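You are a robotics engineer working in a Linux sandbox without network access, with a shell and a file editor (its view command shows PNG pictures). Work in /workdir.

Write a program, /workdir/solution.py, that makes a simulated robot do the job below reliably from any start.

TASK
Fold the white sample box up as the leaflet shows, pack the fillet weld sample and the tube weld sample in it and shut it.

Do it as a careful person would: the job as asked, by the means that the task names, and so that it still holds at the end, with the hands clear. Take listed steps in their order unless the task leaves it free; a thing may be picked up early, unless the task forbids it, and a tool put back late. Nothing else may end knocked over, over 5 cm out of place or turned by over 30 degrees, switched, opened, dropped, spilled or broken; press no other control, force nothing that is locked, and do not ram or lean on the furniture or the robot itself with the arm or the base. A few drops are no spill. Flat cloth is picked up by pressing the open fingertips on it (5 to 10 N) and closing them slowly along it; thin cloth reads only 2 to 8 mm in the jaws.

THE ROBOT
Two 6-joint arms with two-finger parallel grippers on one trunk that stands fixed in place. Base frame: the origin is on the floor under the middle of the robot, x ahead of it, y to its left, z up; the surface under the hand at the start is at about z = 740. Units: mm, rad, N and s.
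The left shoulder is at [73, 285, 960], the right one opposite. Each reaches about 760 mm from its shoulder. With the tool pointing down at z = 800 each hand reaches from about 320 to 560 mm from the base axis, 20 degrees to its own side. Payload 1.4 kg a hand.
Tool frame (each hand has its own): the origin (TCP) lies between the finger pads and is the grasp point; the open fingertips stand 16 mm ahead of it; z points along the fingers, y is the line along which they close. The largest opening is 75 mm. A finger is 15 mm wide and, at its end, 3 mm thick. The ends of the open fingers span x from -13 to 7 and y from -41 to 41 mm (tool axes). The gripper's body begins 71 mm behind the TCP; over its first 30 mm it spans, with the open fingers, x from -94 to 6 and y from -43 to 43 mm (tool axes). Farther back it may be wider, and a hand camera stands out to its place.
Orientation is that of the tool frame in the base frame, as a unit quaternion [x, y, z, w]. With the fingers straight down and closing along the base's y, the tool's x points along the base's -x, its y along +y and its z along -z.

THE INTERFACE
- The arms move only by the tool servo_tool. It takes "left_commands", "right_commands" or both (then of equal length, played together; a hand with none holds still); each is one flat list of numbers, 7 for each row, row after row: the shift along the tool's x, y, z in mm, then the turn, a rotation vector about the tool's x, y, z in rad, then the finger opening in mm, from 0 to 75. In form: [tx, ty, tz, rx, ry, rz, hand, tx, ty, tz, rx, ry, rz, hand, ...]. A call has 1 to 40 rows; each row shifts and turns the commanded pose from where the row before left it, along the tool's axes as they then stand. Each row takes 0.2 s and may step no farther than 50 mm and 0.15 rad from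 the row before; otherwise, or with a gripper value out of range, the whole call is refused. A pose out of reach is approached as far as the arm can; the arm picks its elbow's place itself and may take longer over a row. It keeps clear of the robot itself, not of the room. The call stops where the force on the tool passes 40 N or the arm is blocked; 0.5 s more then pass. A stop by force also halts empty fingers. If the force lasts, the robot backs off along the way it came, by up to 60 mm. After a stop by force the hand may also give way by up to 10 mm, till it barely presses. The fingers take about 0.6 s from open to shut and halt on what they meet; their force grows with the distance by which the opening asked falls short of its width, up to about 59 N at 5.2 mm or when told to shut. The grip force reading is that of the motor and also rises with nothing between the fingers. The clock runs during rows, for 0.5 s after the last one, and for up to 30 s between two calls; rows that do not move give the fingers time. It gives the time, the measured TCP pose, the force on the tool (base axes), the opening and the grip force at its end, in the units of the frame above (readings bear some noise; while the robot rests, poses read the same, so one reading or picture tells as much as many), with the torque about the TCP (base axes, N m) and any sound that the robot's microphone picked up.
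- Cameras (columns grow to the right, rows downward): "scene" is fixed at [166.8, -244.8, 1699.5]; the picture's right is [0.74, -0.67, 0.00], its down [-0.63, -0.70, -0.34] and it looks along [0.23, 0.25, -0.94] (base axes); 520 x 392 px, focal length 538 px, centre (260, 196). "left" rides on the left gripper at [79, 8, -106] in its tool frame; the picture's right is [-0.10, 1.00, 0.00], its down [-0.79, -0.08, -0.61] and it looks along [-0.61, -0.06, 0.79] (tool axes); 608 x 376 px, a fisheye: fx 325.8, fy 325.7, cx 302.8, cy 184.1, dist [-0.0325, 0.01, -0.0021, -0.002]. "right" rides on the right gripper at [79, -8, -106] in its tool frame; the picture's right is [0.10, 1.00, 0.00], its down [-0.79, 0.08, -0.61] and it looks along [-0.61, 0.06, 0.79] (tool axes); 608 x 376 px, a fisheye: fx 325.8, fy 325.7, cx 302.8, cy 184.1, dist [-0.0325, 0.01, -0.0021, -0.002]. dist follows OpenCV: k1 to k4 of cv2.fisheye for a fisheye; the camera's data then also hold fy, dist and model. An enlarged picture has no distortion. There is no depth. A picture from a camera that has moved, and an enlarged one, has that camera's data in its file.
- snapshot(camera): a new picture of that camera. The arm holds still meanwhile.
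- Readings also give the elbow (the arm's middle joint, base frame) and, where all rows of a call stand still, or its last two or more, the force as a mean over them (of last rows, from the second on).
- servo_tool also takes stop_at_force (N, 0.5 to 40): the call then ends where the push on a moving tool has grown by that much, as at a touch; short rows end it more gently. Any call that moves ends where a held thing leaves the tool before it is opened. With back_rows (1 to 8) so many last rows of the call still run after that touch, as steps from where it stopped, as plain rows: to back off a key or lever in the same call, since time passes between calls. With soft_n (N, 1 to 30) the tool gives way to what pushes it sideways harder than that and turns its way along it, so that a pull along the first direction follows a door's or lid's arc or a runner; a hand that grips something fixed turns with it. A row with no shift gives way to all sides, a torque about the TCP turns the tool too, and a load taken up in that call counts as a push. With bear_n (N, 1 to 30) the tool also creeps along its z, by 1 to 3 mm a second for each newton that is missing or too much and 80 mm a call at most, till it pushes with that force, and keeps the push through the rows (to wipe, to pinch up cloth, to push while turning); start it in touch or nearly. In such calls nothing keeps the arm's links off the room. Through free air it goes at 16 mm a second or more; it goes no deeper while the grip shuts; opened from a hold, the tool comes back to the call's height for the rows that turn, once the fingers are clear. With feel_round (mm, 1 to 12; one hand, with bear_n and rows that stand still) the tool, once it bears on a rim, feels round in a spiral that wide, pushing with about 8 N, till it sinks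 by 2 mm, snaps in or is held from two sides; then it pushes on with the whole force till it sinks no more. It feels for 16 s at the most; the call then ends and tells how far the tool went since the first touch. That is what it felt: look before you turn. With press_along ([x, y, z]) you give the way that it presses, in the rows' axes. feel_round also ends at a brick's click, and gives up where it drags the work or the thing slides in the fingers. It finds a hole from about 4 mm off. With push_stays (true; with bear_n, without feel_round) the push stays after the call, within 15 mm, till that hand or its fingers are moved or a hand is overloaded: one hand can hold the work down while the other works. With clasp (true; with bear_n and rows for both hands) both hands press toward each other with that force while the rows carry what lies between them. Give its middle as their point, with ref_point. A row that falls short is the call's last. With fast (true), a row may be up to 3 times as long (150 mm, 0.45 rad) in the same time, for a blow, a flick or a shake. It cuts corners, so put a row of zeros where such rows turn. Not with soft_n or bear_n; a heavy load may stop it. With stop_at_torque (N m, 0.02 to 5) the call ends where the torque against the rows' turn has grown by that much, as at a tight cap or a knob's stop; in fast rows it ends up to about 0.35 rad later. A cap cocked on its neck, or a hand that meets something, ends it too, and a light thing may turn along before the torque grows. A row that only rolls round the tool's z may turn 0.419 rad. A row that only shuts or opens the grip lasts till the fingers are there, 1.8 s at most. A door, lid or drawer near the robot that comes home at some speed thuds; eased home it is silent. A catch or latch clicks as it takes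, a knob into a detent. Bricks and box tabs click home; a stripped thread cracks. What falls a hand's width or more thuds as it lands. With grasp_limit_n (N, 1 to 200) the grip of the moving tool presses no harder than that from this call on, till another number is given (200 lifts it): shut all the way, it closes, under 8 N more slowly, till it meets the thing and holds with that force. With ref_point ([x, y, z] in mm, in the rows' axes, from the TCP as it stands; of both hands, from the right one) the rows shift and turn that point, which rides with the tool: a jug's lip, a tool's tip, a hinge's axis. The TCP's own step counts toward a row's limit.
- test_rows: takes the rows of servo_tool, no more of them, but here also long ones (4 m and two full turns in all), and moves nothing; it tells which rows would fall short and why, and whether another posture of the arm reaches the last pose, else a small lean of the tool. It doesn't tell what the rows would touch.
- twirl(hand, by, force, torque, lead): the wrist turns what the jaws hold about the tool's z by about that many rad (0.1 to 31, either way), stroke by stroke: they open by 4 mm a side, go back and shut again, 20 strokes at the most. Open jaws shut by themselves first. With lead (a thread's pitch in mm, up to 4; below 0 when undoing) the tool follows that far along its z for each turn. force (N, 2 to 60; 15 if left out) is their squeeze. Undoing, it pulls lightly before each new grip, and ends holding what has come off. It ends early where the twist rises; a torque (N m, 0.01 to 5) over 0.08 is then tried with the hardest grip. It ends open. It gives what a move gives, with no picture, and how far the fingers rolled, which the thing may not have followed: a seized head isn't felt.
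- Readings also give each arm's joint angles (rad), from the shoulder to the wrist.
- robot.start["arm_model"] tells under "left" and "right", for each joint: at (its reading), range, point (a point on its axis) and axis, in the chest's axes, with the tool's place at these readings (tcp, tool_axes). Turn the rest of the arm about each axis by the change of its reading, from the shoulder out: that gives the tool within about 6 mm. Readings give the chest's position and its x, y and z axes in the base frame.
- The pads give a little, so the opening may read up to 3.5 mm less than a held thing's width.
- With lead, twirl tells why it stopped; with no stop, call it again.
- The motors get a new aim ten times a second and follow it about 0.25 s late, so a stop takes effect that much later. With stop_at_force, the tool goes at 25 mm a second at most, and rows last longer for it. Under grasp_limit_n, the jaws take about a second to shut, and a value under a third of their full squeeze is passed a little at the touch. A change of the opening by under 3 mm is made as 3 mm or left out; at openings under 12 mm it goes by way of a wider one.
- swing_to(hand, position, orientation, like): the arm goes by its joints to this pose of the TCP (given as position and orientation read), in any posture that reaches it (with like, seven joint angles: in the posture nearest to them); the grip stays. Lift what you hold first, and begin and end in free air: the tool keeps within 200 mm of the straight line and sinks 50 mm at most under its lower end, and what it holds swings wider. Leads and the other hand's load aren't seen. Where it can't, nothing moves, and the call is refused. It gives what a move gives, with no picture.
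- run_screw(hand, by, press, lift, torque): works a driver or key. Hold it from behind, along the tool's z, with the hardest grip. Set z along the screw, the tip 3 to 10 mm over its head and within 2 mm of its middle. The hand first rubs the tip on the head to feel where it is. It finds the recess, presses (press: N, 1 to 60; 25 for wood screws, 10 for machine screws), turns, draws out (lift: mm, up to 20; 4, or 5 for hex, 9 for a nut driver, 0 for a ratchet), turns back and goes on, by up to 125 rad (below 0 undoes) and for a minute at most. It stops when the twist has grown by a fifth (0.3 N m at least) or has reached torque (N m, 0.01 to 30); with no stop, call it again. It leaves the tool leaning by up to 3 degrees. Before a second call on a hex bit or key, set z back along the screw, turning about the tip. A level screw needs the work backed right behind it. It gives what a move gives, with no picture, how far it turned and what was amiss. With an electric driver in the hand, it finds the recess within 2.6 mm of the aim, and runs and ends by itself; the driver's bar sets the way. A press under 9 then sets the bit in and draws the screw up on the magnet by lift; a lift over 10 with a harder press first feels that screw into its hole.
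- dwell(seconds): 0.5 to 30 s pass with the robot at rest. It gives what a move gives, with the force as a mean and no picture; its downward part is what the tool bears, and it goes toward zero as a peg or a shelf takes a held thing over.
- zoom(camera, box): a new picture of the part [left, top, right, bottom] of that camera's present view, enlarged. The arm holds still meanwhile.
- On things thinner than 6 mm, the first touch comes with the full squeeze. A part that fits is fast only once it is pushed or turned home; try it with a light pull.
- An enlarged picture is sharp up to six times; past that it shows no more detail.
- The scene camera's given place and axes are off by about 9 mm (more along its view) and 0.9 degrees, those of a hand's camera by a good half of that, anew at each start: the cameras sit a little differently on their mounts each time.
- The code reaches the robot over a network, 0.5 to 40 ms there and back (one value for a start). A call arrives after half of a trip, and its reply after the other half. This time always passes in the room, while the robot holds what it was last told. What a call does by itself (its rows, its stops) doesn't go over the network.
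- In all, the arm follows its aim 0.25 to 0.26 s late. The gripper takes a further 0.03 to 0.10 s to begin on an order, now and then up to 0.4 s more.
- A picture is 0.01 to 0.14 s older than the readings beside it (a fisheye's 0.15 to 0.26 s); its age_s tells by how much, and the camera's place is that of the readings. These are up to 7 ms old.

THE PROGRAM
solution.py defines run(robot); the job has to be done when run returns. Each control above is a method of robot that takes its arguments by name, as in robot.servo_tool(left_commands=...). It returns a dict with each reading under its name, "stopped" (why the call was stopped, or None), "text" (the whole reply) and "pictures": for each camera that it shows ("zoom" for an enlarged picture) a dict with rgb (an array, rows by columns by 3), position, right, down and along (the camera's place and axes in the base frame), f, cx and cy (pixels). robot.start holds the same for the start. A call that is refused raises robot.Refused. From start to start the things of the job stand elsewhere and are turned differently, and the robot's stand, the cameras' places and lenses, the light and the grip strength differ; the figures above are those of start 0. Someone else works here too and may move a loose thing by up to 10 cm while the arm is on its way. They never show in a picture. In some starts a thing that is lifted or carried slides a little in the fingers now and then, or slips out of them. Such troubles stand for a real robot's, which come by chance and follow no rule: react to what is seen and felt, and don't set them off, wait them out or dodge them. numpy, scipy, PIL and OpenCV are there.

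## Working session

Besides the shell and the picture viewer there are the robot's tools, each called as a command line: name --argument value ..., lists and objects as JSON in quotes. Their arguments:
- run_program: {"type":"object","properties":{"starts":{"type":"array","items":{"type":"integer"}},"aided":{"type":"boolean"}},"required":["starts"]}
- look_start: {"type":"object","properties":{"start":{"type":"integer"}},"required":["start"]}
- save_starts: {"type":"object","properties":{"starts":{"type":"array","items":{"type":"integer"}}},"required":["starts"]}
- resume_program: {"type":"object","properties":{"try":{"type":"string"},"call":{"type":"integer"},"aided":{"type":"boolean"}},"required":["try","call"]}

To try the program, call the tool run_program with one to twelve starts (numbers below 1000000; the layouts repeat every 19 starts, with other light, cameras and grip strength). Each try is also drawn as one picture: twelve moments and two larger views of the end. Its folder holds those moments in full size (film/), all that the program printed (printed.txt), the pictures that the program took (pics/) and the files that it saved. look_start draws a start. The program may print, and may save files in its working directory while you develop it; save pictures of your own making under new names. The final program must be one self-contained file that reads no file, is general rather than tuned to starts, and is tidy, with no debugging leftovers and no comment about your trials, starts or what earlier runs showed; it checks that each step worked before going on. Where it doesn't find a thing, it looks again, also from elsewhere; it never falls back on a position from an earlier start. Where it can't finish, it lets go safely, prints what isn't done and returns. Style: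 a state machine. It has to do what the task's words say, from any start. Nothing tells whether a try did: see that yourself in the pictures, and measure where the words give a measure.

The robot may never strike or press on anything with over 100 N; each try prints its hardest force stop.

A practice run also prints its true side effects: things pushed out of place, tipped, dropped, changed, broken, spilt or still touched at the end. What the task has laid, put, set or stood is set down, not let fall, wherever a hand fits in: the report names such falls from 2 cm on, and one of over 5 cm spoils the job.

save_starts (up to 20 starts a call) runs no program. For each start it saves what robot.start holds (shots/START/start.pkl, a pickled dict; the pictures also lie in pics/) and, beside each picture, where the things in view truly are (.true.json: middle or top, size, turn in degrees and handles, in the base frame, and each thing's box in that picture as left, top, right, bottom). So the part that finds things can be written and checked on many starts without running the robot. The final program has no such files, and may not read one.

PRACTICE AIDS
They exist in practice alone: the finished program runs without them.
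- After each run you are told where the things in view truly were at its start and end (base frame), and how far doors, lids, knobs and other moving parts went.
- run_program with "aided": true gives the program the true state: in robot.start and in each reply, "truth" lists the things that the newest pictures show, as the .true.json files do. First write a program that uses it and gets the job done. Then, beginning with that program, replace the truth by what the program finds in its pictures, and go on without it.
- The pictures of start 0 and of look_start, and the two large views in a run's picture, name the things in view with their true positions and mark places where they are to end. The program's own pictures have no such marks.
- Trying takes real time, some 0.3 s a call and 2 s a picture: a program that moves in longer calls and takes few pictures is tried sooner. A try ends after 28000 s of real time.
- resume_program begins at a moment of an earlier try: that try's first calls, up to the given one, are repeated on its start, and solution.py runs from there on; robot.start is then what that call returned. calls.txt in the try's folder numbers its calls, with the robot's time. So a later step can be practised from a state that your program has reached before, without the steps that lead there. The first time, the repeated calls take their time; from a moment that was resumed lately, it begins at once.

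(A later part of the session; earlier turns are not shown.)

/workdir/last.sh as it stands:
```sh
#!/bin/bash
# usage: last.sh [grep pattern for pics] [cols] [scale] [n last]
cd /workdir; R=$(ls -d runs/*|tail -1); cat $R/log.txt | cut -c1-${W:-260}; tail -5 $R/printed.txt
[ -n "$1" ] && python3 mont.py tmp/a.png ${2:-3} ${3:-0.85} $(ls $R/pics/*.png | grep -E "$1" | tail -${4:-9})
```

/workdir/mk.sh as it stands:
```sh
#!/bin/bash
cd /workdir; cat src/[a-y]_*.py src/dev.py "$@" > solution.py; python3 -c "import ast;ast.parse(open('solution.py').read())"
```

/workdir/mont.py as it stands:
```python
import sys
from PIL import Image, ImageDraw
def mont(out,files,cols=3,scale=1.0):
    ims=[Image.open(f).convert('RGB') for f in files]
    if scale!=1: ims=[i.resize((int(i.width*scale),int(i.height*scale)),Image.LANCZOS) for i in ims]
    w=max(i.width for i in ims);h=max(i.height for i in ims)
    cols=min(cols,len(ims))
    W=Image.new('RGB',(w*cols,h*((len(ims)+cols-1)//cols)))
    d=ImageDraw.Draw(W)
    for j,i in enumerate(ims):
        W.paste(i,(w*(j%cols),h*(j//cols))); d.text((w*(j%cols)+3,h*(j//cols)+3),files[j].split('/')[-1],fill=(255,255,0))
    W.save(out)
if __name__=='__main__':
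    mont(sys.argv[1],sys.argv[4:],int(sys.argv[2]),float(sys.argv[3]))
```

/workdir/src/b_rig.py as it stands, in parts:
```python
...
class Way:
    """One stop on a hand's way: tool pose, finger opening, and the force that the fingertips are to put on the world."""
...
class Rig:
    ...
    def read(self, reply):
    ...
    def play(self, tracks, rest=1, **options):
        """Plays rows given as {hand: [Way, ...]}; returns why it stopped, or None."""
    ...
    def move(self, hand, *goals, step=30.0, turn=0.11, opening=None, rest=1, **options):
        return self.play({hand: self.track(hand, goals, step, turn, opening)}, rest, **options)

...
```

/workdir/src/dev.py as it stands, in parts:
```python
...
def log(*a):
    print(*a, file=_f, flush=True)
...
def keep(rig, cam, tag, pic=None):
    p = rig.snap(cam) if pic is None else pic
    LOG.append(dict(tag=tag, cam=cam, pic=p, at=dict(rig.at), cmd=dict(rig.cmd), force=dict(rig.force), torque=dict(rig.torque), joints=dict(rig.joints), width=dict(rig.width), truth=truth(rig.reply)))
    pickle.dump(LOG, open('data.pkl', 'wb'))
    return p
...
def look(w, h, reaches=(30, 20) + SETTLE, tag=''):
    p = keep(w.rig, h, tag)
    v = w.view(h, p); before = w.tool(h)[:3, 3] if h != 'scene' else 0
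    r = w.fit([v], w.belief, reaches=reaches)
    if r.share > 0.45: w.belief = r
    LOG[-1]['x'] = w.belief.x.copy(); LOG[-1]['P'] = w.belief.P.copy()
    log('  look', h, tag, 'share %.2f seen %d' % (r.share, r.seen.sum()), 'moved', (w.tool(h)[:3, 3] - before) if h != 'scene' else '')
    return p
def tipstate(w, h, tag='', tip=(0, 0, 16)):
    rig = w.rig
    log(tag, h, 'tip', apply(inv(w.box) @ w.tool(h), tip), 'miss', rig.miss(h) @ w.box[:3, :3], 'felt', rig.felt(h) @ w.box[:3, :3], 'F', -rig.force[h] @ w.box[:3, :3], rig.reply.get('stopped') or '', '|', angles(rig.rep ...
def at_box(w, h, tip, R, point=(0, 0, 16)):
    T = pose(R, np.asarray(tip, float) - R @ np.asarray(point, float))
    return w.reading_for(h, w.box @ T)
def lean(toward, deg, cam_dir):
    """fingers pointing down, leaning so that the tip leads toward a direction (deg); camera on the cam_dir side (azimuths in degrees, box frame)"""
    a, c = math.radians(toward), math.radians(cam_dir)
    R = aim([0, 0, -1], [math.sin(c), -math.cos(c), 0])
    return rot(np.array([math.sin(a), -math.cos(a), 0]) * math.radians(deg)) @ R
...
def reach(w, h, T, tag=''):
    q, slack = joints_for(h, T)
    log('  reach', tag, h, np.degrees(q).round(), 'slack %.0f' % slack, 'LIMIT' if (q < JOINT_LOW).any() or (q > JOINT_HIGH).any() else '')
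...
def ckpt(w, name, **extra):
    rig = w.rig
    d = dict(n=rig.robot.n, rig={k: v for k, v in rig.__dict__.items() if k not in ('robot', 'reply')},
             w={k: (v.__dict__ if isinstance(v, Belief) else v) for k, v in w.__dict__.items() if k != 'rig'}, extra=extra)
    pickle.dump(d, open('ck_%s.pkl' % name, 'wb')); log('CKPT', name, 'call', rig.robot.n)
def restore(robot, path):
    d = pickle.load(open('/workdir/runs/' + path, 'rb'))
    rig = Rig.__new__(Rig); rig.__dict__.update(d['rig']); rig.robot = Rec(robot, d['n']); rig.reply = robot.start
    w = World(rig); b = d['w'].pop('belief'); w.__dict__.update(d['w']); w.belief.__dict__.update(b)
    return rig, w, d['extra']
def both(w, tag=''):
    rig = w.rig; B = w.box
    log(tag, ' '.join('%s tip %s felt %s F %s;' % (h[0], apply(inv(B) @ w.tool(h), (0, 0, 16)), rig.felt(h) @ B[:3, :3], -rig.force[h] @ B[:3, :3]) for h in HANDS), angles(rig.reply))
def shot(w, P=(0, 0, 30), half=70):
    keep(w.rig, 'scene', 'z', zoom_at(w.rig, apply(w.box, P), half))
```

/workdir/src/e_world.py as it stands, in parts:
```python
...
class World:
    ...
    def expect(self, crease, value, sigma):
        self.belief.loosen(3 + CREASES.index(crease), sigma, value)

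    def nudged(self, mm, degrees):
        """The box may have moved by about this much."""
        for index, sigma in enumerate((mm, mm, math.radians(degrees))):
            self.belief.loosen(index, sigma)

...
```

run_program --starts '[16]' --aided true

```text
start 16: the program ran to its end; ended at 76 s after 47 calls; force stops 0; side effects: sample box is still touched; picture: runs/008_start16/film.png
truly, at the start (base frame, mm): white sample box middle [273.0, 34.0, 741.0], turned 1.0 degrees; fillet weld sample middle [423.0, -137.0, 749.0], turned 90.0 degrees; white sample box inside top [273.0, 35.0, 743.0], turned 1.0 degrees; tube weld sample middle [556.0, -212.0, 751.0], turned 86.0 degrees; white sample box back wall middle [271.0, 144.0, 741.0], turned to -0.0 degrees (shut 90.0, open 0.0); white sample box right side middle [379.0, 35.0, 741.0], turned to -0.0 degrees (shut 90.0, open 0.0); white sample box right back ear middle [377.0, 143.0, 741.0], turned to 0.0 degrees (shut 90.0, open 0.0); white sample box left side middle [168.0, 32.0, 741.0], turned to -0.0 degrees (shut 90.0, open 0.0); white sample box inner wall middle [276.0, -142.0, 741.0], turned to -0.0 degrees (shut 90.0, open 0.0); white sample box left back ear middle [166.0, 139.0, 741.0], turned to 0.0 degrees (shut 90.0, open 0.0); white sample box front wall middle [275.0, -77.0, 741.0], turned to -0.0 degrees (shut 90.0, open 0.0); white sample box right front ear middle [381.0, -72.0, 741.0], turned to -0.0 degrees (shut 90.0, open 0.0); white sample box lid middle [270.0, 250.0, 741.0], turned to 0.0 degrees (shut 90.0, open 0.0); white sample box wall top middle [276.0, -110.0, 741.0], turned to -0.0 degrees (shut 90.0, open 0.0); white sample box right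 lid wing middle [364.0, 255.0, 741.0], turned to 0.0 degrees (shut 90.0, open 0.0); white sample box left front ear middle [170.0, -76.0, 741.0], turned to -0.0 degrees (shut 90.0, open 0.0)
truly, at the end (base frame, mm): white sample box middle [275.0, 36.0, 741.0], turned 1.0 degrees; fillet weld sample middle [423.0, -137.0, 749.0], turned 90.0 degrees; white sample box inside top [275.0, 38.0, 743.0], turned 1.0 degrees; tube weld sample middle [556.0, -212.0, 751.0], turned 86.0 degrees; white sample box front wall middle [277.0, -74.0, 742.0], turned to 0.0 degrees (shut 90.0, open 0.0); white sample box right back ear middle [378.0, 146.0, 742.0], turned to 0.0 degrees (shut 90.0, open 0.0); white sample box wall top middle [277.0, -107.0, 742.0], turned to -0.0 degrees (shut 90.0, open 0.0); white sample box left side middle [169.0, 35.0, 742.0], turned to 0.0 degrees (shut 90.0, open 0.0); white sample box right side middle [380.0, 38.0, 742.0], turned to 0.0 degrees (shut 90.0, open 0.0); white sample box left front ear middle [171.0, -73.0, 742.0], turned to -0.0 degrees (shut 90.0, open 0.0); white sample box right front ear middle [382.0, -69.0, 742.0], turned to 0.0 degrees (shut 90.0, open 0.0); white sample box inner wall middle [278.0, -139.0, 742.0], turned to -0.0 degrees (shut 90.0, open 0.0); white sample box back wall middle [273.0, 147.0, 741.0], turned to 0.0 degrees (shut 90.0, open 0.0); white sample box right lid wing middle [365.0, 258.0, 742.0], turned to 0.0 degrees (shut 90.0, open 0.0); white sample box left back ear middle [168.0, 142.0, 742.0], turned to 0.0 degrees (shut 90.0, open 0.0); white sample box lid middle [271.0, 253.0, 741.0], turned to -0.0 degrees (shut 90.0, open 0.0)
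truly, parts that move: white sample box back wall turns from 90 (shut) to 0 (open) degrees: -0 at the start, -0 to -0 on the way, 0 at the end; white sample box right side turns from 90 (shut) to 0 (open) degrees: -0 at the start, -0 to 6 on the way, 0 at the end; white sample box right back ear turns from 90 (shut) to 0 (open) degrees: 0 at the start, 0 to 0 on the way, 0 at the end; white sample box left side turns from 90 (shut) to 0 (open) degrees: -0 at the start, -0 to -0 on the way, 0 at the end; white sample box inner wall turns from 90 (shut) to 0 (open) degrees: -0 at the start, -0 to -0 on the way, -0 at the end; white sample box left back ear turns from 90 (shut) to 0 (open) degrees: 0 at the start, 0 to 0 on the way, 0 at the end; white sample box front wall turns from 90 (shut) to 0 (open) degrees: -0 at the start, -0 to -0 on the way, 0 at the end; white sample box right front ear turns from 90 (shut) to 0 (open) degrees: -0 at the start, -0 to -0 on the way, 0 at the end
```

```bash
cd /workdir && W=900 ./last.sh "zoom|left" 3 0.7 9
```

```text
  look left  share 0.89 seen 343 moved [ -3.3 -13.5   0.2]
tips True [-0.7 -3.2  1.9]
  look left  share 0.91 seen 253 moved [-0.7 -2.3  0.9]
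  look left  share 0.95 seen 295 moved [-0.6  0.9 -1.4]
  look right  share 0.94 seen 362 moved [ 1.3  6.  -7.1]
tips True [-2.5 -0.7  6.7]
  look right  share 0.92 seen 306 moved [0.4 1.1 1.3]
  look right  share 0.97 seen 305 moved [-1.   0.7  0. ]
CKPT cal call 16
  look right  share 0.85 seen 332 moved [ 0.6 -1.6  1.7]
   !! call 19 servo_tool None :: time_s: 37.4 | left_position: [300.6, 354.0, 952.8] | left_orientation: [-0.002, 1.0, 0.002, 0.004] | left_force: [0.5, -0.6, -0.6] | left_torque: [0.03, -0.02, 0.0] | left_width: 0.0 | left_gripper_force: 40.6 | left_joint angles: [-0.187, 0.065, 0.0, 1.866, 1.201, 1.573, -0.183] | left_elbow: [95.9, 307.1, 1223.2] | right_position: [271.6, -7.4, 754.0] | right_orientation: [-0.481, 0.813, 0.163, 0.284] | right_force: [-3.1, -5.0, 22.1] | right_torque: [0.1, -0.03, 0.01] | right_width: 0.0 | right_gripper_force: 43.5 | right_joint angles: [0.922, 0.457, 0.0, 2.468, -0.447, 1.489, -0.117] | right_elbow: [142.8, -191.0, 1196.9] | right joints allow a turn about the tool's z of: [0.0, -0.524] | chest position: [-0.3, -0.1, 960.0
hold l tip [ 36.3 320.7 191.7] felt [-0.1 -0.2 -1.6] F [-0.5  0.6  0.6]; r tip [ -1.2 -31.2   6. ] felt [  2.    3.1 -17.6] F [  3.2   4.9 -22.1];  box=[274.0, 36.0, 741.0] 1.0 tilt 0
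  reach  left [ 28.  45.  89.  46.  67. -59.] slack 106 
hover l tip [128.4  32.1  28. ] felt [ 0.1 -0.6 -1.7] F [ 3.4 -2.2 -0.8]; r tip [ -1.  -31.3   5.9] felt [  1.8   2.9 -17.4] F [  2.4   4.7 -22.1];  box=[275.0, 36.0, 741.0] 1.0 tilt 0
  look left  share 0.86 seen 172 moved [ 1.4 -0.   0.6]
CKPT hover call 21
(141, 30, 1) left tip [141.5  30.4   4.1] miss [-0.5 -0.3 -3.2] felt [ 0.1 -0.5 -0.8] F [ 0.6 -2.1 -3.4]  |  box=[275.0, 36.0, 741.0] 1.0 tilt 0
(141, 30, 1) left tip [141.5  30.7   4.2] miss [-0.5 -0.6 -3.2] felt [-0.  -0.4 -2.7] F [-0.2 -1.2 -6.1]  |  box=[275.0, 36.0, 741.0] 1.0 tilt 0
(135, 30, 1) left tip [141.3  30.4   4.4] miss [-5.9 -0.4 -2.9] felt [-0.6 -0.5 -4.1] F [-3.2 -0.7 -2.9]  |  box=[275.0, 36.0, 741.0] 1.0 tilt 0
(135, 30, 1) left tip [139.9  31.2   4.4] miss [-4.5 -1.1 -3.1] felt [-2.5 -0.5 -3.8] F [-5.2 -0.9 -2.2]  |  box=[275.0, 36.0, 741.0] 1.0 tilt 0
(135, 30, 1) left tip [133.7  31.5   4.5] miss [ 1.3 -1.3 -3.7] felt [-3.4 -0.3 -2.3] F [-2.6 -2.1 -4.3]  |  box=[275.0, 36.0, 741.0] 1.0 tilt 0
 l tip [118.8  33.2   6.1] felt [-3.4 -0.3 -2.3] F [-2.6 -2.1 -4.3]; r tip [ -1.1 -31.2   5.8] felt [  1.7   2.8 -17.2] F [  3.1   5.  -21.2];  box=[275.0, 36.0, 741.0] 1.0 tilt 0
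a=5 left tip [131.7  31.5   4.4] miss [ 1.5 -1.4  0.2] felt [-3.  -0.3 -1.2] F [-5.  -0.5  1.5]  |  box=[275.0, 36.0, 741.0] 1.0 tilt 0
a=10 left tip [131.6  31.9   7. ] miss [-0.5 -1.8  2.4] felt [-3.  -0.2 -1.2] F [-6.8  0.4  2.6]  | side+=2 box=[275.0, 36.0, 741.0] 1.0 tilt 0
a=15 left tip [131.3  31.9  10.6] miss [-2.4 -1.8  3.5] felt [-3.  -0.1  1. ] F [-6.6  0.4  2.2]  | side+=6 box=[275.0, 36.0, 741.0] 1.0 tilt 0
a=20 left tip [108.   35.1  13.1] miss [16.6 -4.6  2.9] felt [-0.3 -0.1  1.4] F [-3.3  0.9  2.4]  |  box=[275.0, 36.0, 741.0] 1.0 tilt 0
a=30 left tip [102.8  34.9  20.2] miss [15.4 -4.3  2.5] felt [ 0.2 -0.3  0.2] F [-2.4  0.4  0.9]  |  box=[275.0, 36.0, 741.0] 1.0 tilt 0
a=45 left tip [100.1  31.4  30.3] miss [ 7.7 -1.2  0.6] felt [ 0.1  0.  -0.1] F [-3.7  1.4  1.4]  |  box=[275.0, 36.0, 741.0] 1.0 tilt 0
a=60 left tip [97.9 29.4 37.9] miss [0.9 0.7 0.9] felt [ 0.2  0.1 -0.1] F [-1.8  1.7  1.5]  |  box=[275.0, 36.0, 741.0] 1.0 tilt 0
a=75 left tip [87.8 29.7 43.3] miss [0.2 0.3 0. ] felt [ 0.2 -0.1 -1.3] F [-2.8  1.5  1.1]  |  box=[275.0, 36.0, 741.0] 1.0 tilt 0
a=90 left tip [76.3 30.2 44.6] miss [ 0.2 -0.   0.3] felt [ 0.1 -0.1 -0.6] F [-1.8  0.9  1.7]  |  box=[275.0, 36.0, 741.0] 1.0 tilt 0
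back left tip [124.7  30.1  44.7] miss [ 0.4 -0.1  0.4] felt [-0.1  0.2  1.5] F [ 3.6 -1.  -0.5]  |  box=[275.0, 36.0, 741.0] 1.0 tilt 0
off left tip [124.9  70.8  80.5] miss [ 0.2 -0.6 -0.5] felt [-0.  -0.2  1.1] F [-2.2  0.9  0.7]  |  box=[275.0, 36.0, 741.0] 1.0 tilt 0
later l tip [109.7  73.   82.1] felt [ 0.  -0.3  0.6] F [-2.5  1.2  0.8]; r tip [ -0.9 -30.9   5.8] felt [  1.7   2.6 -17.2] F [  3.2   4.  -22.5];  box=[275.0, 36.0, 741.0] 1.0 tilt 0
```

View /workdir/tmp/a.png

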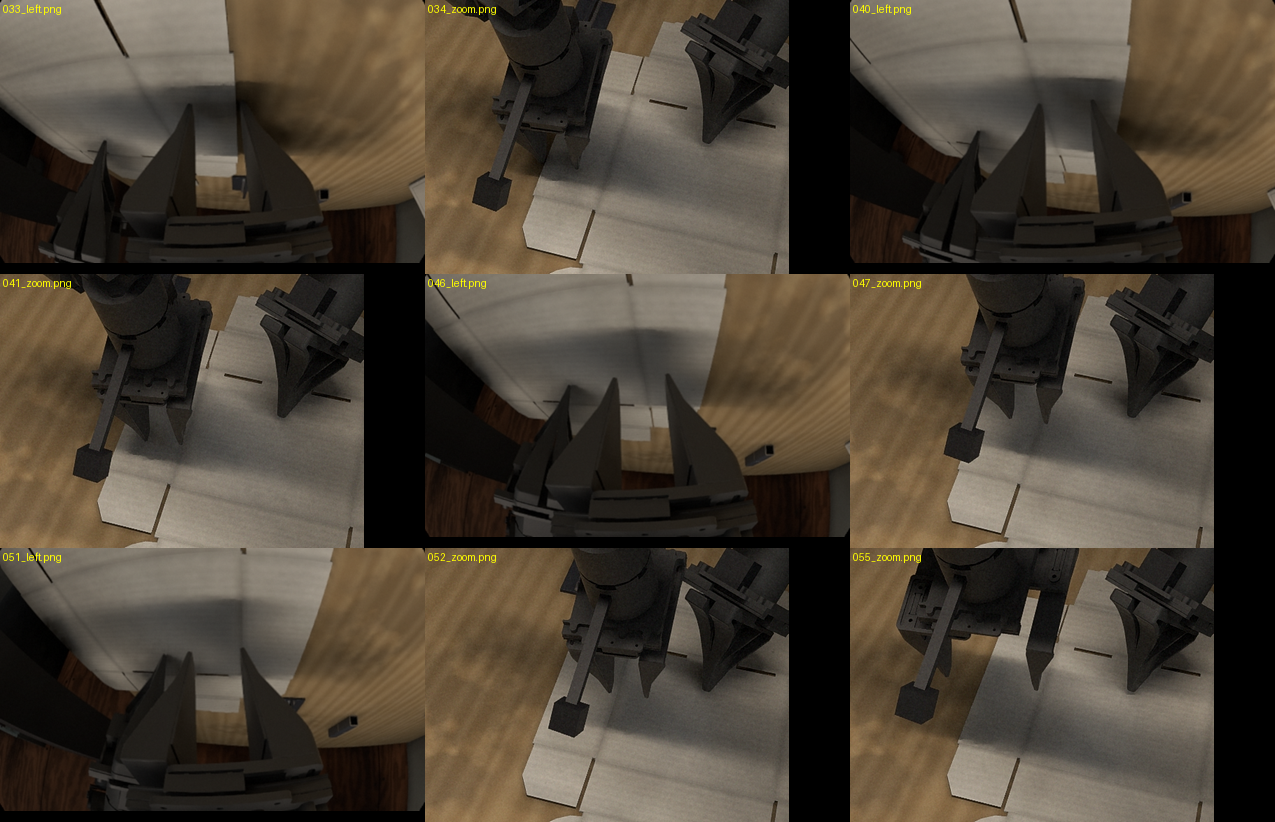

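```bash
cd /workdir
cat > exp5.py <<'E'


def run(robot):
    rig, w, _ = restore(robot, '008_start16/ck_hover.pkl'); h = 'left'
    for ln, F, da in ((5, 4, 10), (5, 7, 10), (20, 4, 10), (20, 7, 10), (35, 6, 10)):
        R = lean(180, ln, 90); op = 30
        sgn = np.sign(R[0, 1]); pt = (-1.5, sgn * op / 2, 16)
        T = at_box(w, h, (143, 40, 20), R, pt); reach(w, h, T)
        try:
            rig.move(h, at_box(w, h, (135, 40, 45), R, pt), T, opening=op, rest=3); look(w, h)
            rig.move(h, at_box(w, h, (140, 40, 1), R, pt), Way(at_box(w, h, (140, 40, 0), R, pt), push=(0, 0, -2)), step=6); tipstate(w, h, 'down', pt)
            rig.move(h, Way(at_box(w, h, (135, 40, 0), R, pt), push=(-F, 0, -1)), step=3); tipstate(w, h, 'load', pt)
            ways = []
            for a in np.arange(da, 31, da):
                r = math.radians(a)
                ways.append(Way(at_box(w, h, (76.5 + 58.5 * math.cos(r), 40, 58.5 * math.sin(r)), R, pt), op, push=(-F * math.cos(r), 0, -F * math.sin(r) + 1)))
            rig.play({h: ways}); tipstate(w, h, 'ln %d F %d' % (ln, F), pt); keep(rig, h, '')
            rig.read(rig.robot.dwell(seconds=2)); tipstate(w, h, '  later', pt)
            rig.move(h, Way(at_box(w, h, (150, 40, 35), R, pt)), step=10); tipstate(w, h, '  off', pt)
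        except Trouble as e: log(e)
E
./mk.sh exp5.py
```

```text
(no output)
```

resume_program --try "008_start16" --call 21 --aided true

```text
start 16: the program ran to its end; ended at 62 s after 16 calls; force stops 0; side effects: sample box is still touched; picture: runs/009_start16/film.png
truly, at the start (base frame, mm): white sample box middle [273.0, 34.0, 741.0], turned 1.0 degrees; fillet weld sample middle [423.0, -137.0, 749.0], turned 90.0 degrees; white sample box inside top [273.0, 35.0, 743.0], turned 1.0 degrees; tube weld sample middle [556.0, -212.0, 751.0], turned 86.0 degrees; white sample box back wall middle [271.0, 144.0, 741.0], turned to -0.0 degrees (shut 90.0, open 0.0); white sample box right side middle [379.0, 35.0, 741.0], turned to -0.0 degrees (shut 90.0, open 0.0); white sample box right back ear middle [377.0, 143.0, 741.0], turned to 0.0 degrees (shut 90.0, open 0.0); white sample box left side middle [168.0, 32.0, 741.0], turned to -0.0 degrees (shut 90.0, open 0.0); white sample box inner wall middle [276.0, -142.0, 741.0], turned to -0.0 degrees (shut 90.0, open 0.0); white sample box left back ear middle [166.0, 139.0, 741.0], turned to 0.0 degrees (shut 90.0, open 0.0); white sample box front wall middle [275.0, -77.0, 741.0], turned to -0.0 degrees (shut 90.0, open 0.0); white sample box right front ear middle [381.0, -72.0, 741.0], turned to -0.0 degrees (shut 90.0, open 0.0); white sample box lid middle [270.0, 250.0, 741.0], turned to 0.0 degrees (shut 90.0, open 0.0); white sample box wall top middle [276.0, -110.0, 741.0], turned to -0.0 degrees (shut 90.0, open 0.0); white sample box right lid wing middle [364.0, 255.0, 741.0], turned to 0.0 degrees (shut 90.0, open 0.0); white sample box left front ear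 middle [170.0, -76.0, 741.0], turned to -0.0 degrees (shut 90.0, open 0.0)
truly, at the end (base frame, mm): white sample box middle [274.0, 37.0, 741.0], turned 2.0 degrees; fillet weld sample middle [423.0, -137.0, 749.0], turned 90.0 degrees; white sample box inside top [274.0, 38.0, 743.0], turned 2.0 degrees; tube weld sample middle [556.0, -212.0, 751.0], turned 86.0 degrees; white sample box right side middle [379.0, 39.0, 742.0], turned to 0.0 degrees (shut 90.0, open 0.0); white sample box front wall middle [277.0, -74.0, 742.0], turned to 0.0 degrees (shut 90.0, open 0.0); white sample box right back ear middle [376.0, 147.0, 742.0], turned to 0.0 degrees (shut 90.0, open 0.0); white sample box wall top middle [277.0, -106.0, 742.0], turned to -0.0 degrees (shut 90.0, open 0.0); white sample box left side middle [168.0, 34.0, 742.0], turned to 0.0 degrees (shut 90.0, open 0.0); white sample box left front ear middle [171.0, -74.0, 742.0], turned to 0.0 degrees (shut 90.0, open 0.0); white sample box right front ear middle [382.0, -68.0, 742.0], turned to 0.0 degrees (shut 90.0, open 0.0); white sample box inner wall middle [278.0, -138.0, 742.0], turned to -0.0 degrees (shut 90.0, open 0.0); white sample box back wall middle [271.0, 147.0, 741.0], turned to 0.0 degrees (shut 90.0, open 0.0); white sample box left back ear middle [165.0, 141.0, 742.0], turned to 0.0 degrees (shut 90.0, open 0.0); white sample box right lid wing middle [362.0, 259.0, 742.0], turned to 0.0 degrees (shut 90.0, open 0.0); white sample box lid middle [268.0, 253.0, 741.0], turned to -0.0 degrees (shut 90.0, open 0.0)
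truly, parts that move: white sample box back wall turns from 90 (shut) to 0 (open) degrees: -0 at the start, -0 to -0 on the way, 0 at the end; white sample box right side turns from 90 (shut) to 0 (open) degrees: -0 at the start, -0 to 13.5 on the way, 0 at the end; white sample box right back ear turns from 90 (shut) to 0 (open) degrees: 0 at the start, 0 to 0 on the way, 0 at the end; white sample box left side turns from 90 (shut) to 0 (open) degrees: -0 at the start, -0 to -0 on the way, 0 at the end; white sample box inner wall turns from 90 (shut) to 0 (open) degrees: -0 at the start, -0 to -0 on the way, -0 at the end; white sample box left back ear turns from 90 (shut) to 0 (open) degrees: 0 at the start, 0 to 0 on the way, 0 at the end; white sample box front wall turns from 90 (shut) to 0 (open) degrees: -0 at the start, -0 to -0 on the way, 0 at the end; white sample box right front ear turns from 90 (shut) to 0 (open) degrees: -0 at the start, -0 to -0 on the way, 0 at the end
```

```bash
cd /workdir && W=400 ./last.sh "zoom|left" 3 0.7 9
```

```text
  reach  left [ 36.  54.  74.  60.  88. -52.] slack 69 
  look left  share 0.89 seen 167 moved [-1.8 -1.3 -0.5]
down left tip [140.5  39.3   2.2] miss [-0.5  0.6 -2.2] felt [ 0.2  0.1 -3.1] F [-1.   0.9 -5. ]  |  box=[275.0, 36.0, 741.0] 1.0 tilt 0
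load left tip [131.   39.5   2.8] miss [ 3.6  0.6 -3.3] felt [-3.   0.4 -2.9] F [-6.1  1.2 -1.5]  |  box=[275.0, 36.0, 741.0] 1.0 tilt 0
ln 5 F 4 left tip [102.7  46.6  22. ] miss [22.8 -5.4  4.7] felt [-0.3 -0.2  0.2] F [-1.9  2.4  0.7]  |  box=[275.0, 36.0, 741.0] 1.0 tilt 0
  later left tip [101.8  46.4  21.7] miss [23.6 -5.1  4.9] felt [-0.2 -0.2 -0.1] F [-2.5  2.2  1. ]  |  box=[275.0, 36.0, 741.0] 1.0 tilt 0
  off left tip [149.6  39.5  35.2] miss [ 0.3  0.4 -0.3] felt [ 0.2  0.1 -0.3] F [ 3.9 -2.7 -0.9]  |  box=[275.0, 36.0, 741.0] 1.0 tilt 0
  reach  left [ 36.  54.  73.  61.  88. -52.] slack 68 
  look left  share 0.88 seen 164 moved [-0.2 -0.4  0.1]
down left tip [139.   40.8   2.4] miss [ 0.9 -0.6 -2.5] felt [ 0.2 -0.  -3.2] F [ 0.2 -1.  -4.9]  |  box=[275.0, 36.0, 741.0] 1.0 tilt 0
load left tip [129.6  42.    2.9] miss [ 5.  -1.6 -3.5] felt [-6.1  0.2 -2. ] F [-8.9  1.1 -0.6]  |  box=[275.0, 36.0, 741.0] 1.0 tilt 0
ln 5 F 7 left tip [126.8  43.6  17.3] miss [ 0.3 -3.4 11.6] felt [-6.  -0.8  2.3] F [-9.9 -0.4  2.1]  | side+=13 box=[274.0, 37.0, 741.0] 1.0 tilt 0
  later left tip [126.7  43.8  17.3] miss [ 0.4 -3.6 11.5] felt [-6.  -0.8  2.1] F [-9.2  0.   3.3]  | side+=14 box=[274.0, 37.0, 741.0] 2.0 tilt 0
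  off left tip [151.5  40.1  35.7] miss [-1.5 -0.3 -0.6] felt [ 0.1 -0.   0.5] F [ 3.8 -2.3 -0.4]  |  box=[274.0, 37.0, 741.0] 2.0 tilt 0
  reach  left [ 32.  71.  42.  88.  80. -57.] slack 16 
the left hand cannot reach
  reach  left [ 32.  71.  42.  88.  80. -57.] slack 16 
the left hand cannot reach
  reach  left [ 30.  88.  14. 113.  74. -63.] slack -35 LIMIT
the left hand cannot reach
```

```bash
cd /workdir && cat > exp5.py <<'E'


def run(robot):
    rig, w, _ = restore(robot, '008_start16/ck_hover.pkl'); h = 'left'
    rig.move('right', Way(rig.goal['right'], push=(4, 0, -12)))
    ln, F, da = 5, 9, 7.5
    R = lean(180, ln, 90); op = 30
    sgn = np.sign(R[0, 1]); pt = (-1.5, sgn * op / 2, 16)
    T = at_box(w, h, (143, 20, 20), R, pt)
    rig.move(h, at_box(w, h, (135, 20, 45), R, pt), T, opening=op, rest=3); look(w, h)
    rig.move(h, at_box(w, h, (140, 20, 1), R, pt), Way(at_box(w, h, (140, 20, 0), R, pt), push=(0, 0, -2)), step=6); tipstate(w, h, 'down', pt)
    rig.move(h, Way(at_box(w, h, (133, 20, 0), R, pt), push=(-F, 0, -1)), step=3); tipstate(w, h, 'load', pt)
    for a in (7, 15, 22, 30, 40, 50, 60):
        r = math.radians(a); Fr = F * min(1, (75 - a) / 45); Ft = min(4, a / 3)
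        rig.move(h, Way(at_box(w, h, (76.5 + 55 * math.cos(r), 20, 55 * math.sin(r)), R, pt), op, push=(-Fr * math.cos(r) - Ft * math.sin(r), 0, -Fr * math.sin(r) + Ft * math.cos(r))), step=4)
        tipstate(w, h, 'a=%d' % a, pt)
        if a in (30, 60): keep(rig, h, ''); shot(w, [80, 0, 30])
    both(w)
    ckpt(w, 'up')
    rig.move(h, Way(at_box(w, h, (140, 20, 35), R, pt)), step=6); tipstate(w, h, '  off', pt); shot(w, [80, 0, 30])
    rig.read(rig.robot.dwell(seconds=10)); tipstate(w, h, '  later', pt)
E
./mk.sh exp5.py
```

```text
(no output)
```

resume_program --try "008_start16" --call 21 --aided true

```text
start 16: the program ran to its end; ended at 70 s after 22 calls; force stops 0; side effects: sample box is still touched; picture: runs/010_start16/film.png
truly, at the start (base frame, mm): white sample box middle [273.0, 34.0, 741.0], turned 1.0 degrees; fillet weld sample middle [423.0, -137.0, 749.0], turned 90.0 degrees; white sample box inside top [273.0, 35.0, 743.0], turned 1.0 degrees; tube weld sample middle [556.0, -212.0, 751.0], turned 86.0 degrees; white sample box back wall middle [271.0, 144.0, 741.0], turned to -0.0 degrees (shut 90.0, open 0.0); white sample box right side middle [379.0, 35.0, 741.0], turned to -0.0 degrees (shut 90.0, open 0.0); white sample box right back ear middle [377.0, 143.0, 741.0], turned to 0.0 degrees (shut 90.0, open 0.0); white sample box left side middle [168.0, 32.0, 741.0], turned to -0.0 degrees (shut 90.0, open 0.0); white sample box inner wall middle [276.0, -142.0, 741.0], turned to -0.0 degrees (shut 90.0, open 0.0); white sample box left back ear middle [166.0, 139.0, 741.0], turned to 0.0 degrees (shut 90.0, open 0.0); white sample box front wall middle [275.0, -77.0, 741.0], turned to -0.0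 degrees (shut 90.0, open 0.0); white sample box right front ear middle [381.0, -72.0, 741.0], turned to -0.0 degrees (shut 90.0, open 0.0); white sample box lid middle [270.0, 250.0, 741.0], turned to 0.0 degrees (shut 90.0, open 0.0); white sample box wall top middle [276.0, -110.0, 741.0], turned to -0.0 degrees (shut 90.0, open 0.0); white sample box right lid wing middle [364.0, 255.0, 741.0], turned to 0.0 degrees (shut 90.0, open 0.0); white sample box left front ear middle [170.0, -76.0, 741.0], turned to -0.0 degrees (shut 90.0, open 0.0)
truly, at the end (base frame, mm): white sample box middle [271.0, 37.0, 741.0], turned 3.0 degrees; fillet weld sample middle [423.0, -137.0, 749.0], turned 90.0 degrees; white sample box inside top [271.0, 39.0, 743.0], turned 3.0 degrees; tube weld sample middle [556.0, -212.0, 751.0], turned 86.0 degrees; white sample box right side middle [377.0, 42.0, 743.0], turned to 2.9 degrees (shut 90.0, open 0.0); white sample box front wall middle [276.0, -73.0, 742.0], turned to 0.1 degrees (shut 90.0, open 0.0); white sample box right back ear middle [372.0, 150.0, 743.0], turned to 0.0 degrees (shut 90.0, open 0.0); white sample box wall top middle [278.0, -106.0, 742.0], turned to -0.0 degrees (shut 90.0, open 0.0); white sample box left side middle [166.0, 33.0, 742.0], turned to 0.0 degrees (shut 90.0, open 0.0); white sample box left front ear middle [171.0, -75.0, 742.0], turned to 0.0 degrees (shut 90.0, open 0.0); white sample box right front ear middle [382.0, -65.0, 743.0], turned to 0.0 degrees (shut 90.0, open 0.0); white sample box inner wall middle [279.0, -137.0, 742.0], turned to -0.0 degrees (shut 90.0, open 0.0); white sample box back wall middle [266.0, 148.0, 741.0], turned to 0.0 degrees (shut 90.0, open 0.0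); white sample box left back ear middle [161.0, 140.0, 742.0], turned to 0.0 degrees (shut 90.0, open 0.0); white sample box right lid wing middle [356.0, 261.0, 742.0], turned to 0.0 degrees (shut 90.0, open 0.0); white sample box lid middle [262.0, 254.0, 741.0], turned to -0.0 degrees (shut 90.0, open 0.0)
truly, parts that move: white sample box back wall turns from 90 (shut) to 0 (open) degrees: -0 at the start, -0 to -0 on the way, 0 at the end; white sample box right side turns from 90 (shut) to 0 (open) degrees: -0 at the start, -0 to 16.8 on the way, 2.9 at the end; white sample box right back ear turns from 90 (shut) to 0 (open) degrees: 0 at the start, 0 to 0 on the way, 0 at the end; white sample box left side turns from 90 (shut) to 0 (open) degrees: -0 at the start, -0 to -0 on the way, 0 at the end; white sample box inner wall turns from 90 (shut) to 0 (open) degrees: -0 at the start, -0 to -0 on the way, -0 at the end; white sample box left back ear turns from 90 (shut) to 0 (open) degrees: 0 at the start, 0 to 0 on the way, 0 at the end; white sample box front wall turns from 90 (shut) to 0 (open) degrees: -0 at the start, -0 to 0.1 on the way, 0.1 at the end; white sample box right front ear turns from 90 (shut) to 0 (open) degrees: -0 at the start, -0 to -0 on the way, 0 at the end
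```

```bash
cd /workdir && W=400 ./last.sh "zoom|left" 3 0.7 6
```

```text
  look left  share 0.88 seen 130 moved [-1.6 -0.5 -0.8]
down left tip [140.3  18.9   2.5] miss [-0.3  1.1 -2.4] felt [ 0.   0.2 -3.7] F [-1.9  3.2 -4.4]  |  box=[275.0, 36.0, 741.0] 1.0 tilt 0
load left tip [128.7  20.2   3.3] miss [ 4.1 -0.  -3.6] felt [-8.4  0.4 -1.4] F [-11.7   1.1  -1.2]  |  box=[275.0, 36.0, 741.0] 1.0 tilt 0
a=7 left tip [128.8  20.5   6.6] miss [ 2.1 -0.4 -0. ] felt [-8.8  0.2  2. ] F [-10.9   0.7   2. ]  | side+=3 box=[275.0, 36.0, 741.0] 1.0 tilt 0
a=15 left tip [125.5  23.9  13.5] miss [ 3.9 -3.5  0.2] felt [-9.1 -0.3  3. ] F [-11.    0.4   2.9]  | side+=10 box=[272.0, 37.0, 741.0] 2.0 tilt 0
a=22 left tip [124.2  24.6  17.2] miss [ 3.1 -4.2  2.9] felt [-9.2 -0.5  3. ] F [-11.4  -0.7   2.6]  | side+=13 box=[272.0, 37.0, 741.0] 2.0 tilt 0
a=30 left tip [122.8  24.7  20.5] miss [ 1.2 -4.4  6.5] felt [-9.4 -0.7  2.5] F [-11.7   0.4   2.7]  | side+=17 box=[272.0, 37.0, 741.0] 2.0 tilt 0
a=40 left tip [61.5 33.9 29.3] miss [ 52.9 -11.2   0.9] felt [-0.4 -0.2  0.2] F [-1.   1.1  1. ]  | side+=3 box=[271.0, 37.0, 741.0] 3.0 tilt 0
a=50 left tip [65.1 32.5 32.5] miss [ 43.2 -10.2   5.2] felt [ 0.2 -0.4  1.1] F [-3.4  3.3  1.8]  | side+=3 box=[271.0, 37.0, 741.0] 3.0 tilt 0
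a=60 left tip [71.  30.5 37.2] miss [30.6 -8.7  7.1] felt [-0.1 -0.6  2. ] F [-3.9  1.2  2.1]  | side+=3 box=[271.0, 37.0, 741.0] 3.0 tilt 0
 l tip [56.3 31.5 40.5] felt [-0.1 -0.6  2. ] F [-3.9  1.2  2.1]; r tip [  0.6 -30.5   6.4] felt [  5.8   2.7 -17.8] F [  6.5   5.  -21.5]; side+=3 box=[271.0, 37.0, 741.0] 3.0 tilt 0
CKPT up call 39
  off left tip [137.5  21.   35.6] miss [ 2.4 -0.8 -0.8] felt [ 0.1 -0.1 -0.5] F [ 5.5 -3.4 -1.2]  | side+=3 box=[271.0, 37.0, 741.0] 3.0 tilt 0
  later left tip [138.4  21.2  35.8] miss [ 1.5 -1.1 -1. ] felt [ 0.2 -0.1 -0. ] F [ 2.4 -1.2 -1.2]  | side+=3 box=[271.0, 37.0, 741.0] 3.0 tilt 0
```

```bash
cd /workdir && cat > exp5.py <<'E'


def run(robot):
    rig, w, _ = restore(robot, '010_start16/ck_up.pkl'); h = 'left'
    w.nudged(4, 2); w.expect('side+', 3, 2)
    ln, F, da = 10, 5, 7.5
    R = lean(180, ln, 90); op = 30
    sgn = np.sign(R[0, 1]); pt = (-1.5, sgn * op / 2, 16)
    Y = 0
    T = at_box(w, h, (143, Y + 20, 20), R, pt)
    rig.move(h, at_box(w, h, (135, 20, 45), R, pt), T, opening=op, rest=3); look(w, h)
    rig.move(h, at_box(w, h, (140, Y, 1), R, pt), Way(at_box(w, h, (140, Y, 0), R, pt), push=(0, 0, -2)), step=6); tipstate(w, h, 'down', pt)
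    rig.move(h, Way(at_box(w, h, (131, Y, 0), R, pt), push=(-F, 0, -2)), step=3); tipstate(w, h, 'load', pt)
    for a in (5, 10, 15, 20, 25, 30, 40, 50, 60, 70, 80, 90):
        r = math.radians(a); Fh = F * min(1, (120 - a) / 60); rad = 54 - max(0, a - 40) * 0.2
        rig.move(h, Way(at_box(w, h, (76.5 + rad * math.cos(r), Y, rad * math.sin(r)), R, pt), op, push=(-Fh, 0, 0)), step=4)
        tipstate(w, h, 'a=%d' % a, pt)
        if a in (30, 60, 90): keep(rig, h, ''); shot(w, [80, 0, 30])
    both(w)
    ckpt(w, 'up')
    rig.move(h, Way(at_box(w, h, (120, Y, 45), R, pt), 75), step=6); tipstate(w, h, '  off', pt)
    rig.read(rig.robot.dwell(seconds=10)); tipstate(w, h, '  later', pt)
E
./mk.sh exp5.py
```

```text
(no output)
```

resume_program --try "010_start16" --call 39 --aided true

```text
start 16: the program ran to its end; ended at 91 s after 27 calls; force stops 0; side effects: sample box is still touched; picture: runs/011_start16/film.png
truly, at the start (base frame, mm): white sample box middle [273.0, 34.0, 741.0], turned 1.0 degrees; fillet weld sample middle [423.0, -137.0, 749.0], turned 90.0 degrees; white sample box inside top [273.0, 35.0, 743.0], turned 1.0 degrees; tube weld sample middle [556.0, -212.0, 751.0], turned 86.0 degrees; white sample box back wall middle [271.0, 144.0, 741.0], turned to -0.0 degrees (shut 90.0, open 0.0); white sample box right side middle [379.0, 35.0, 741.0], turned to -0.0 degrees (shut 90.0, open 0.0); white sample box right back ear middle [377.0, 143.0, 741.0], turned to 0.0 degrees (shut 90.0, open 0.0); white sample box left side middle [168.0, 32.0, 741.0], turned to -0.0 degrees (shut 90.0, open 0.0); white sample box inner wall middle [276.0, -142.0, 741.0], turned to -0.0 degrees (shut 90.0, open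 0.0); white sample box left back ear middle [166.0, 139.0, 741.0], turned to 0.0 degrees (shut 90.0, open 0.0); white sample box front wall middle [275.0, -77.0, 741.0], turned to -0.0 degrees (shut 90.0, open 0.0); white sample box right front ear middle [381.0, -72.0, 741.0], turned to -0.0 degrees (shut 90.0, open 0.0); white sample box lid middle [270.0, 250.0, 741.0], turned to 0.0 degrees (shut 90.0, open 0.0); white sample box wall top middle [276.0, -110.0, 741.0], turned to -0.0 degrees (shut 90.0, open 0.0); white sample box right lid wing middle [364.0, 255.0, 741.0], turned to 0.0 degrees (shut 90.0, open 0.0); white sample box left front ear middle [170.0, -76.0, 741.0], turned to -0.0 degrees (shut 90.0, open 0.0)
truly, at the end (base frame, mm): white sample box middle [272.0, 38.0, 741.0], turned 3.0 degrees; fillet weld sample middle [423.0, -137.0, 749.0], turned 90.0 degrees; white sample box inside top [271.0, 40.0, 743.0], turned 3.0 degrees; tube weld sample middle [556.0, -212.0, 751.0], turned 86.0 degrees; white sample box right side middle [371.0, 42.0, 760.0], turned to 39.3 degrees (shut 90.0, open 0.0); white sample box front wall middle [277.0, -73.0, 742.0], turned to 0.1 degrees (shut 90.0, open 0.0); white sample box wall top middle [278.0, -105.0, 742.0], turned to -0.0 degrees (shut 90.0, open 0.0); white sample box left side middle [166.0, 33.0, 742.0], turned to 0.0 degrees (shut 90.0, open 0.0); white sample box right back ear middle [366.0, 150.0, 760.0], turned to 0.0 degrees (shut 90.0, open 0.0); white sample box right front ear middle [375.0, -65.0, 760.0], turned to 0.0 degrees (shut 90.0, open 0.0); white sample box left front ear middle [171.0, -74.0, 742.0], turned to 0.0 degrees (shut 90.0, open 0.0); white sample box inner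 wall middle [279.0, -137.0, 742.0], turned to -0.0 degrees (shut 90.0, open 0.0); white sample box back wall middle [267.0, 148.0, 741.0], turned to 0.0 degrees (shut 90.0, open 0.0); white sample box left back ear middle [161.0, 141.0, 742.0], turned to 0.0 degrees (shut 90.0, open 0.0); white sample box right lid wing middle [356.0, 262.0, 742.0], turned to 0.0 degrees (shut 90.0, open 0.0); white sample box lid middle [262.0, 254.0, 741.0], turned to -0.0 degrees (shut 90.0, open 0.0)
truly, parts that move: white sample box back wall turns from 90 (shut) to 0 (open) degrees: -0 at the start, -0 to -0 on the way, 0 at the end; white sample box right side turns from 90 (shut) to 0 (open) degrees: -0 at the start, -0 to 80.6 on the way, 39.3 at the end; white sample box right back ear turns from 90 (shut) to 0 (open) degrees: 0 at the start, 0 to 0 on the way, 0 at the end; white sample box left side turns from 90 (shut) to 0 (open) degrees: -0 at the start, -0 to -0 on the way, 0 at the end; white sample box inner wall turns from 90 (shut) to 0 (open) degrees: -0 at the start, -0 to -0 on the way, -0 at the end; white sample box left back ear turns from 90 (shut) to 0 (open) degrees: 0 at the start, 0 to 0 on the way, 0 at the end; white sample box front wall turns from 90 (shut) to 0 (open) degrees: -0 at the start, -0 to 0.1 on the way, 0.1 at the end; white sample box right front ear turns from 90 (shut) to 0 (open) degrees: -0 at the start, -0 to -0 on the way, 0 at the end
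```

```bash
cd /workdir && W=400 ./last.sh "zoom|left" 3 0.7 6
```

```text
  look left  share 0.92 seen 171 moved [ 1.2 -1.  -0.2]
down left tip [141.1  -0.    3.2] miss [-0.9  0.  -3. ] felt [-0.1  0.  -2.6] F [ 3.4 -3.6 -2.8]  | side+=3 box=[271.0, 37.0, 741.0] 3.0 tilt 0
load left tip [129.4   0.8   3.9] miss [ 1.5 -0.6 -4.1] felt [-4.7  0.3 -2.8] F [-6.8  2.3 -2.2]  | side+=3 box=[271.0, 37.0, 741.0] 3.0 tilt 0
a=5 left tip [129.4   0.9   4.2] miss [ 0.8 -0.8  0.4] felt [-4.7  0.2  0.5] F [-6.   1.4  1. ]  | side+=3 box=[271.0, 37.0, 741.0] 3.0 tilt 0
a=10 left tip [129.4   1.    6.9] miss [ 0.2 -0.9  2.4] felt [-4.7  0.2  1.4] F [-8.3  0.6  1.6]  | side+=5 box=[271.0, 37.0, 741.0] 3.0 tilt 0
a=15 left tip [128.5   1.   10.9] miss [ 0.1 -1.   3. ] felt [-4.7  0.1  1.6] F [-8.7  1.7  2.4]  | side+=9 box=[271.0, 37.0, 741.0] 3.0 tilt 0
a=20 left tip [128.3   1.2  13.4] miss [-1.1 -1.3  5. ] felt [-4.7  0.   2. ] F [-8.5  1.5  2. ]  | side+=12 box=[271.0, 37.0, 741.0] 3.0 tilt 0
a=25 left tip [127.5   1.3  17.3] miss [-2.  -1.4  5.5] felt [-4.8  0.   2.2] F [-8.8  0.2  2.2]  | side+=16 box=[271.0, 37.0, 741.0] 3.0 tilt 0
a=30 left tip [126.5   1.6  20.6] miss [-3.1 -1.7  6.5] felt [-5.  -0.1  2.6] F [-8.8  1.2  3.3]  | side+=19 box=[271.0, 38.0, 741.0] 3.0 tilt 0
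a=40 left tip [123.    1.8  28.9] miss [-4.8 -1.9  5.9] felt [-5.1 -0.2  2.1] F [-8.3  0.6  2.1]  | side+=28 box=[271.0, 38.0, 741.0] 3.0 tilt 0
a=50 left tip [116.2   2.1  38.9] miss [-5.9 -2.1  1.3] felt [-5.6 -0.2  0.7] F [-8.4  1.3  0.4]  | side+=40 box=[271.0, 38.0, 741.0] 3.0 tilt 0
a=60 left tip [107.4   3.   47.6] miss [-5.5 -2.9 -4. ] felt [-5.6 -0.2 -0.9] F [-9.1  1.2 -1.9]  | side+=53 box=[271.0, 38.0, 741.0] 3.0 tilt 0
a=70 left tip [98.5  2.4 51.5] miss [-5.1 -2.3 -6. ] felt [-5.2 -0.2 -2.1] F [-9.   2.  -0.8]  | side+=64 box=[271.0, 38.0, 741.0] 3.0 tilt 0
a=80 left tip [89.6  2.3 49.6] miss [-4.7 -2.1 -4. ] felt [-4.2 -0.3 -1.5] F [-7.5  2.9 -0.3]  | side+=72 box=[271.0, 38.0, 741.0] 3.0 tilt 0
a=90 left tip [81.3  2.2 47.9] miss [-4.4 -2.  -3.6] felt [-3.4 -0.3 -1.3] F [-5.6  2.  -1.5]  | side+=81 box=[271.0, 38.0, 741.0] 3.0 tilt 0
 l tip [66.5  3.6 50.2] felt [-3.4 -0.3 -1.3] F [-5.6  2.  -1.5]; r tip [  1.4 -31.2   6.6] felt [  5.7   2.3 -17.4] F [  6.6   4.2 -20.2]; side+=81 box=[271.0, 38.0, 741.0] 3.0 tilt 0
CKPT up call 64
  off left tip [120.8   2.3  46.8] miss [-0.6 -2.3 -1.8] felt [-0.2 -0.3  0.4] F [ 5.2 -4.2 -0.2]  | side+=39 box=[271.0, 38.0, 741.0] 3.0 tilt 0
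  later left tip [121.3   2.2  46.9] miss [-1.1 -2.1 -1.8] felt [-0.3 -0.3  0.4] F [ 2.7 -2.3  0.3]  | side+=39 box=[272.0, 38.0, 741.0] 3.0 tilt 0
```

```bash
cd /workdir
cat > exp5.py <<'E'


def run(robot):
    rig, w, _ = restore(robot, '011_start16/ck_up.pkl'); h = 'left'
    R = lean(180, 10, 90); pt = (-1.5, 0, 16); Y = 40
    rig.move(h, Way(at_box(w, h, (110, 10, 60), R, pt), 60), at_box(w, h, (145, Y, 70), R, pt), step=10)
    R = lean(245, 22, 90)
    for top in (100, 120, 140, 160, 175):
        rig.move(h, Way(at_box(w, h, (145, Y, 75), R, pt), 0), at_box(w, h, (145, Y, 20), R, pt), step=20)
        ways = []
        for a in list(range(40, top, 10)) + [top]:
            r = math.radians(a); rad = 40
            ways.append(Way(at_box(w, h, (76.5 + rad * math.cos(r) + 3 * math.sin(r), Y, 1.5 + rad * math.sin(r) - 3 * math.cos(r)), R, pt), 0, push=(-5 * math.sin(r), 0, 5 * min(0, math.cos(r)))))
        rig.move(h, *ways, step=8, rest=3); tipstate(w, h, 'top=%d' % top, pt); shot(w, [60, 0, 30])
        rig.move(h, *[Way(x.T) for x in ways[::-1][:-3]], Way(at_box(w, h, (130, Y, 50), R, pt)), at_box(w, h, (145, Y, 75), R, pt), step=12); tipstate(w, h, '  off', pt)
    shot(w, [60, 0, 30])
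    rig.read(rig.robot.dwell(seconds=30)); tipstate(w, h, '  later', pt)
    ckpt(w, 'done')
E
./mk.sh exp5.py
```

```text
(no output)
```

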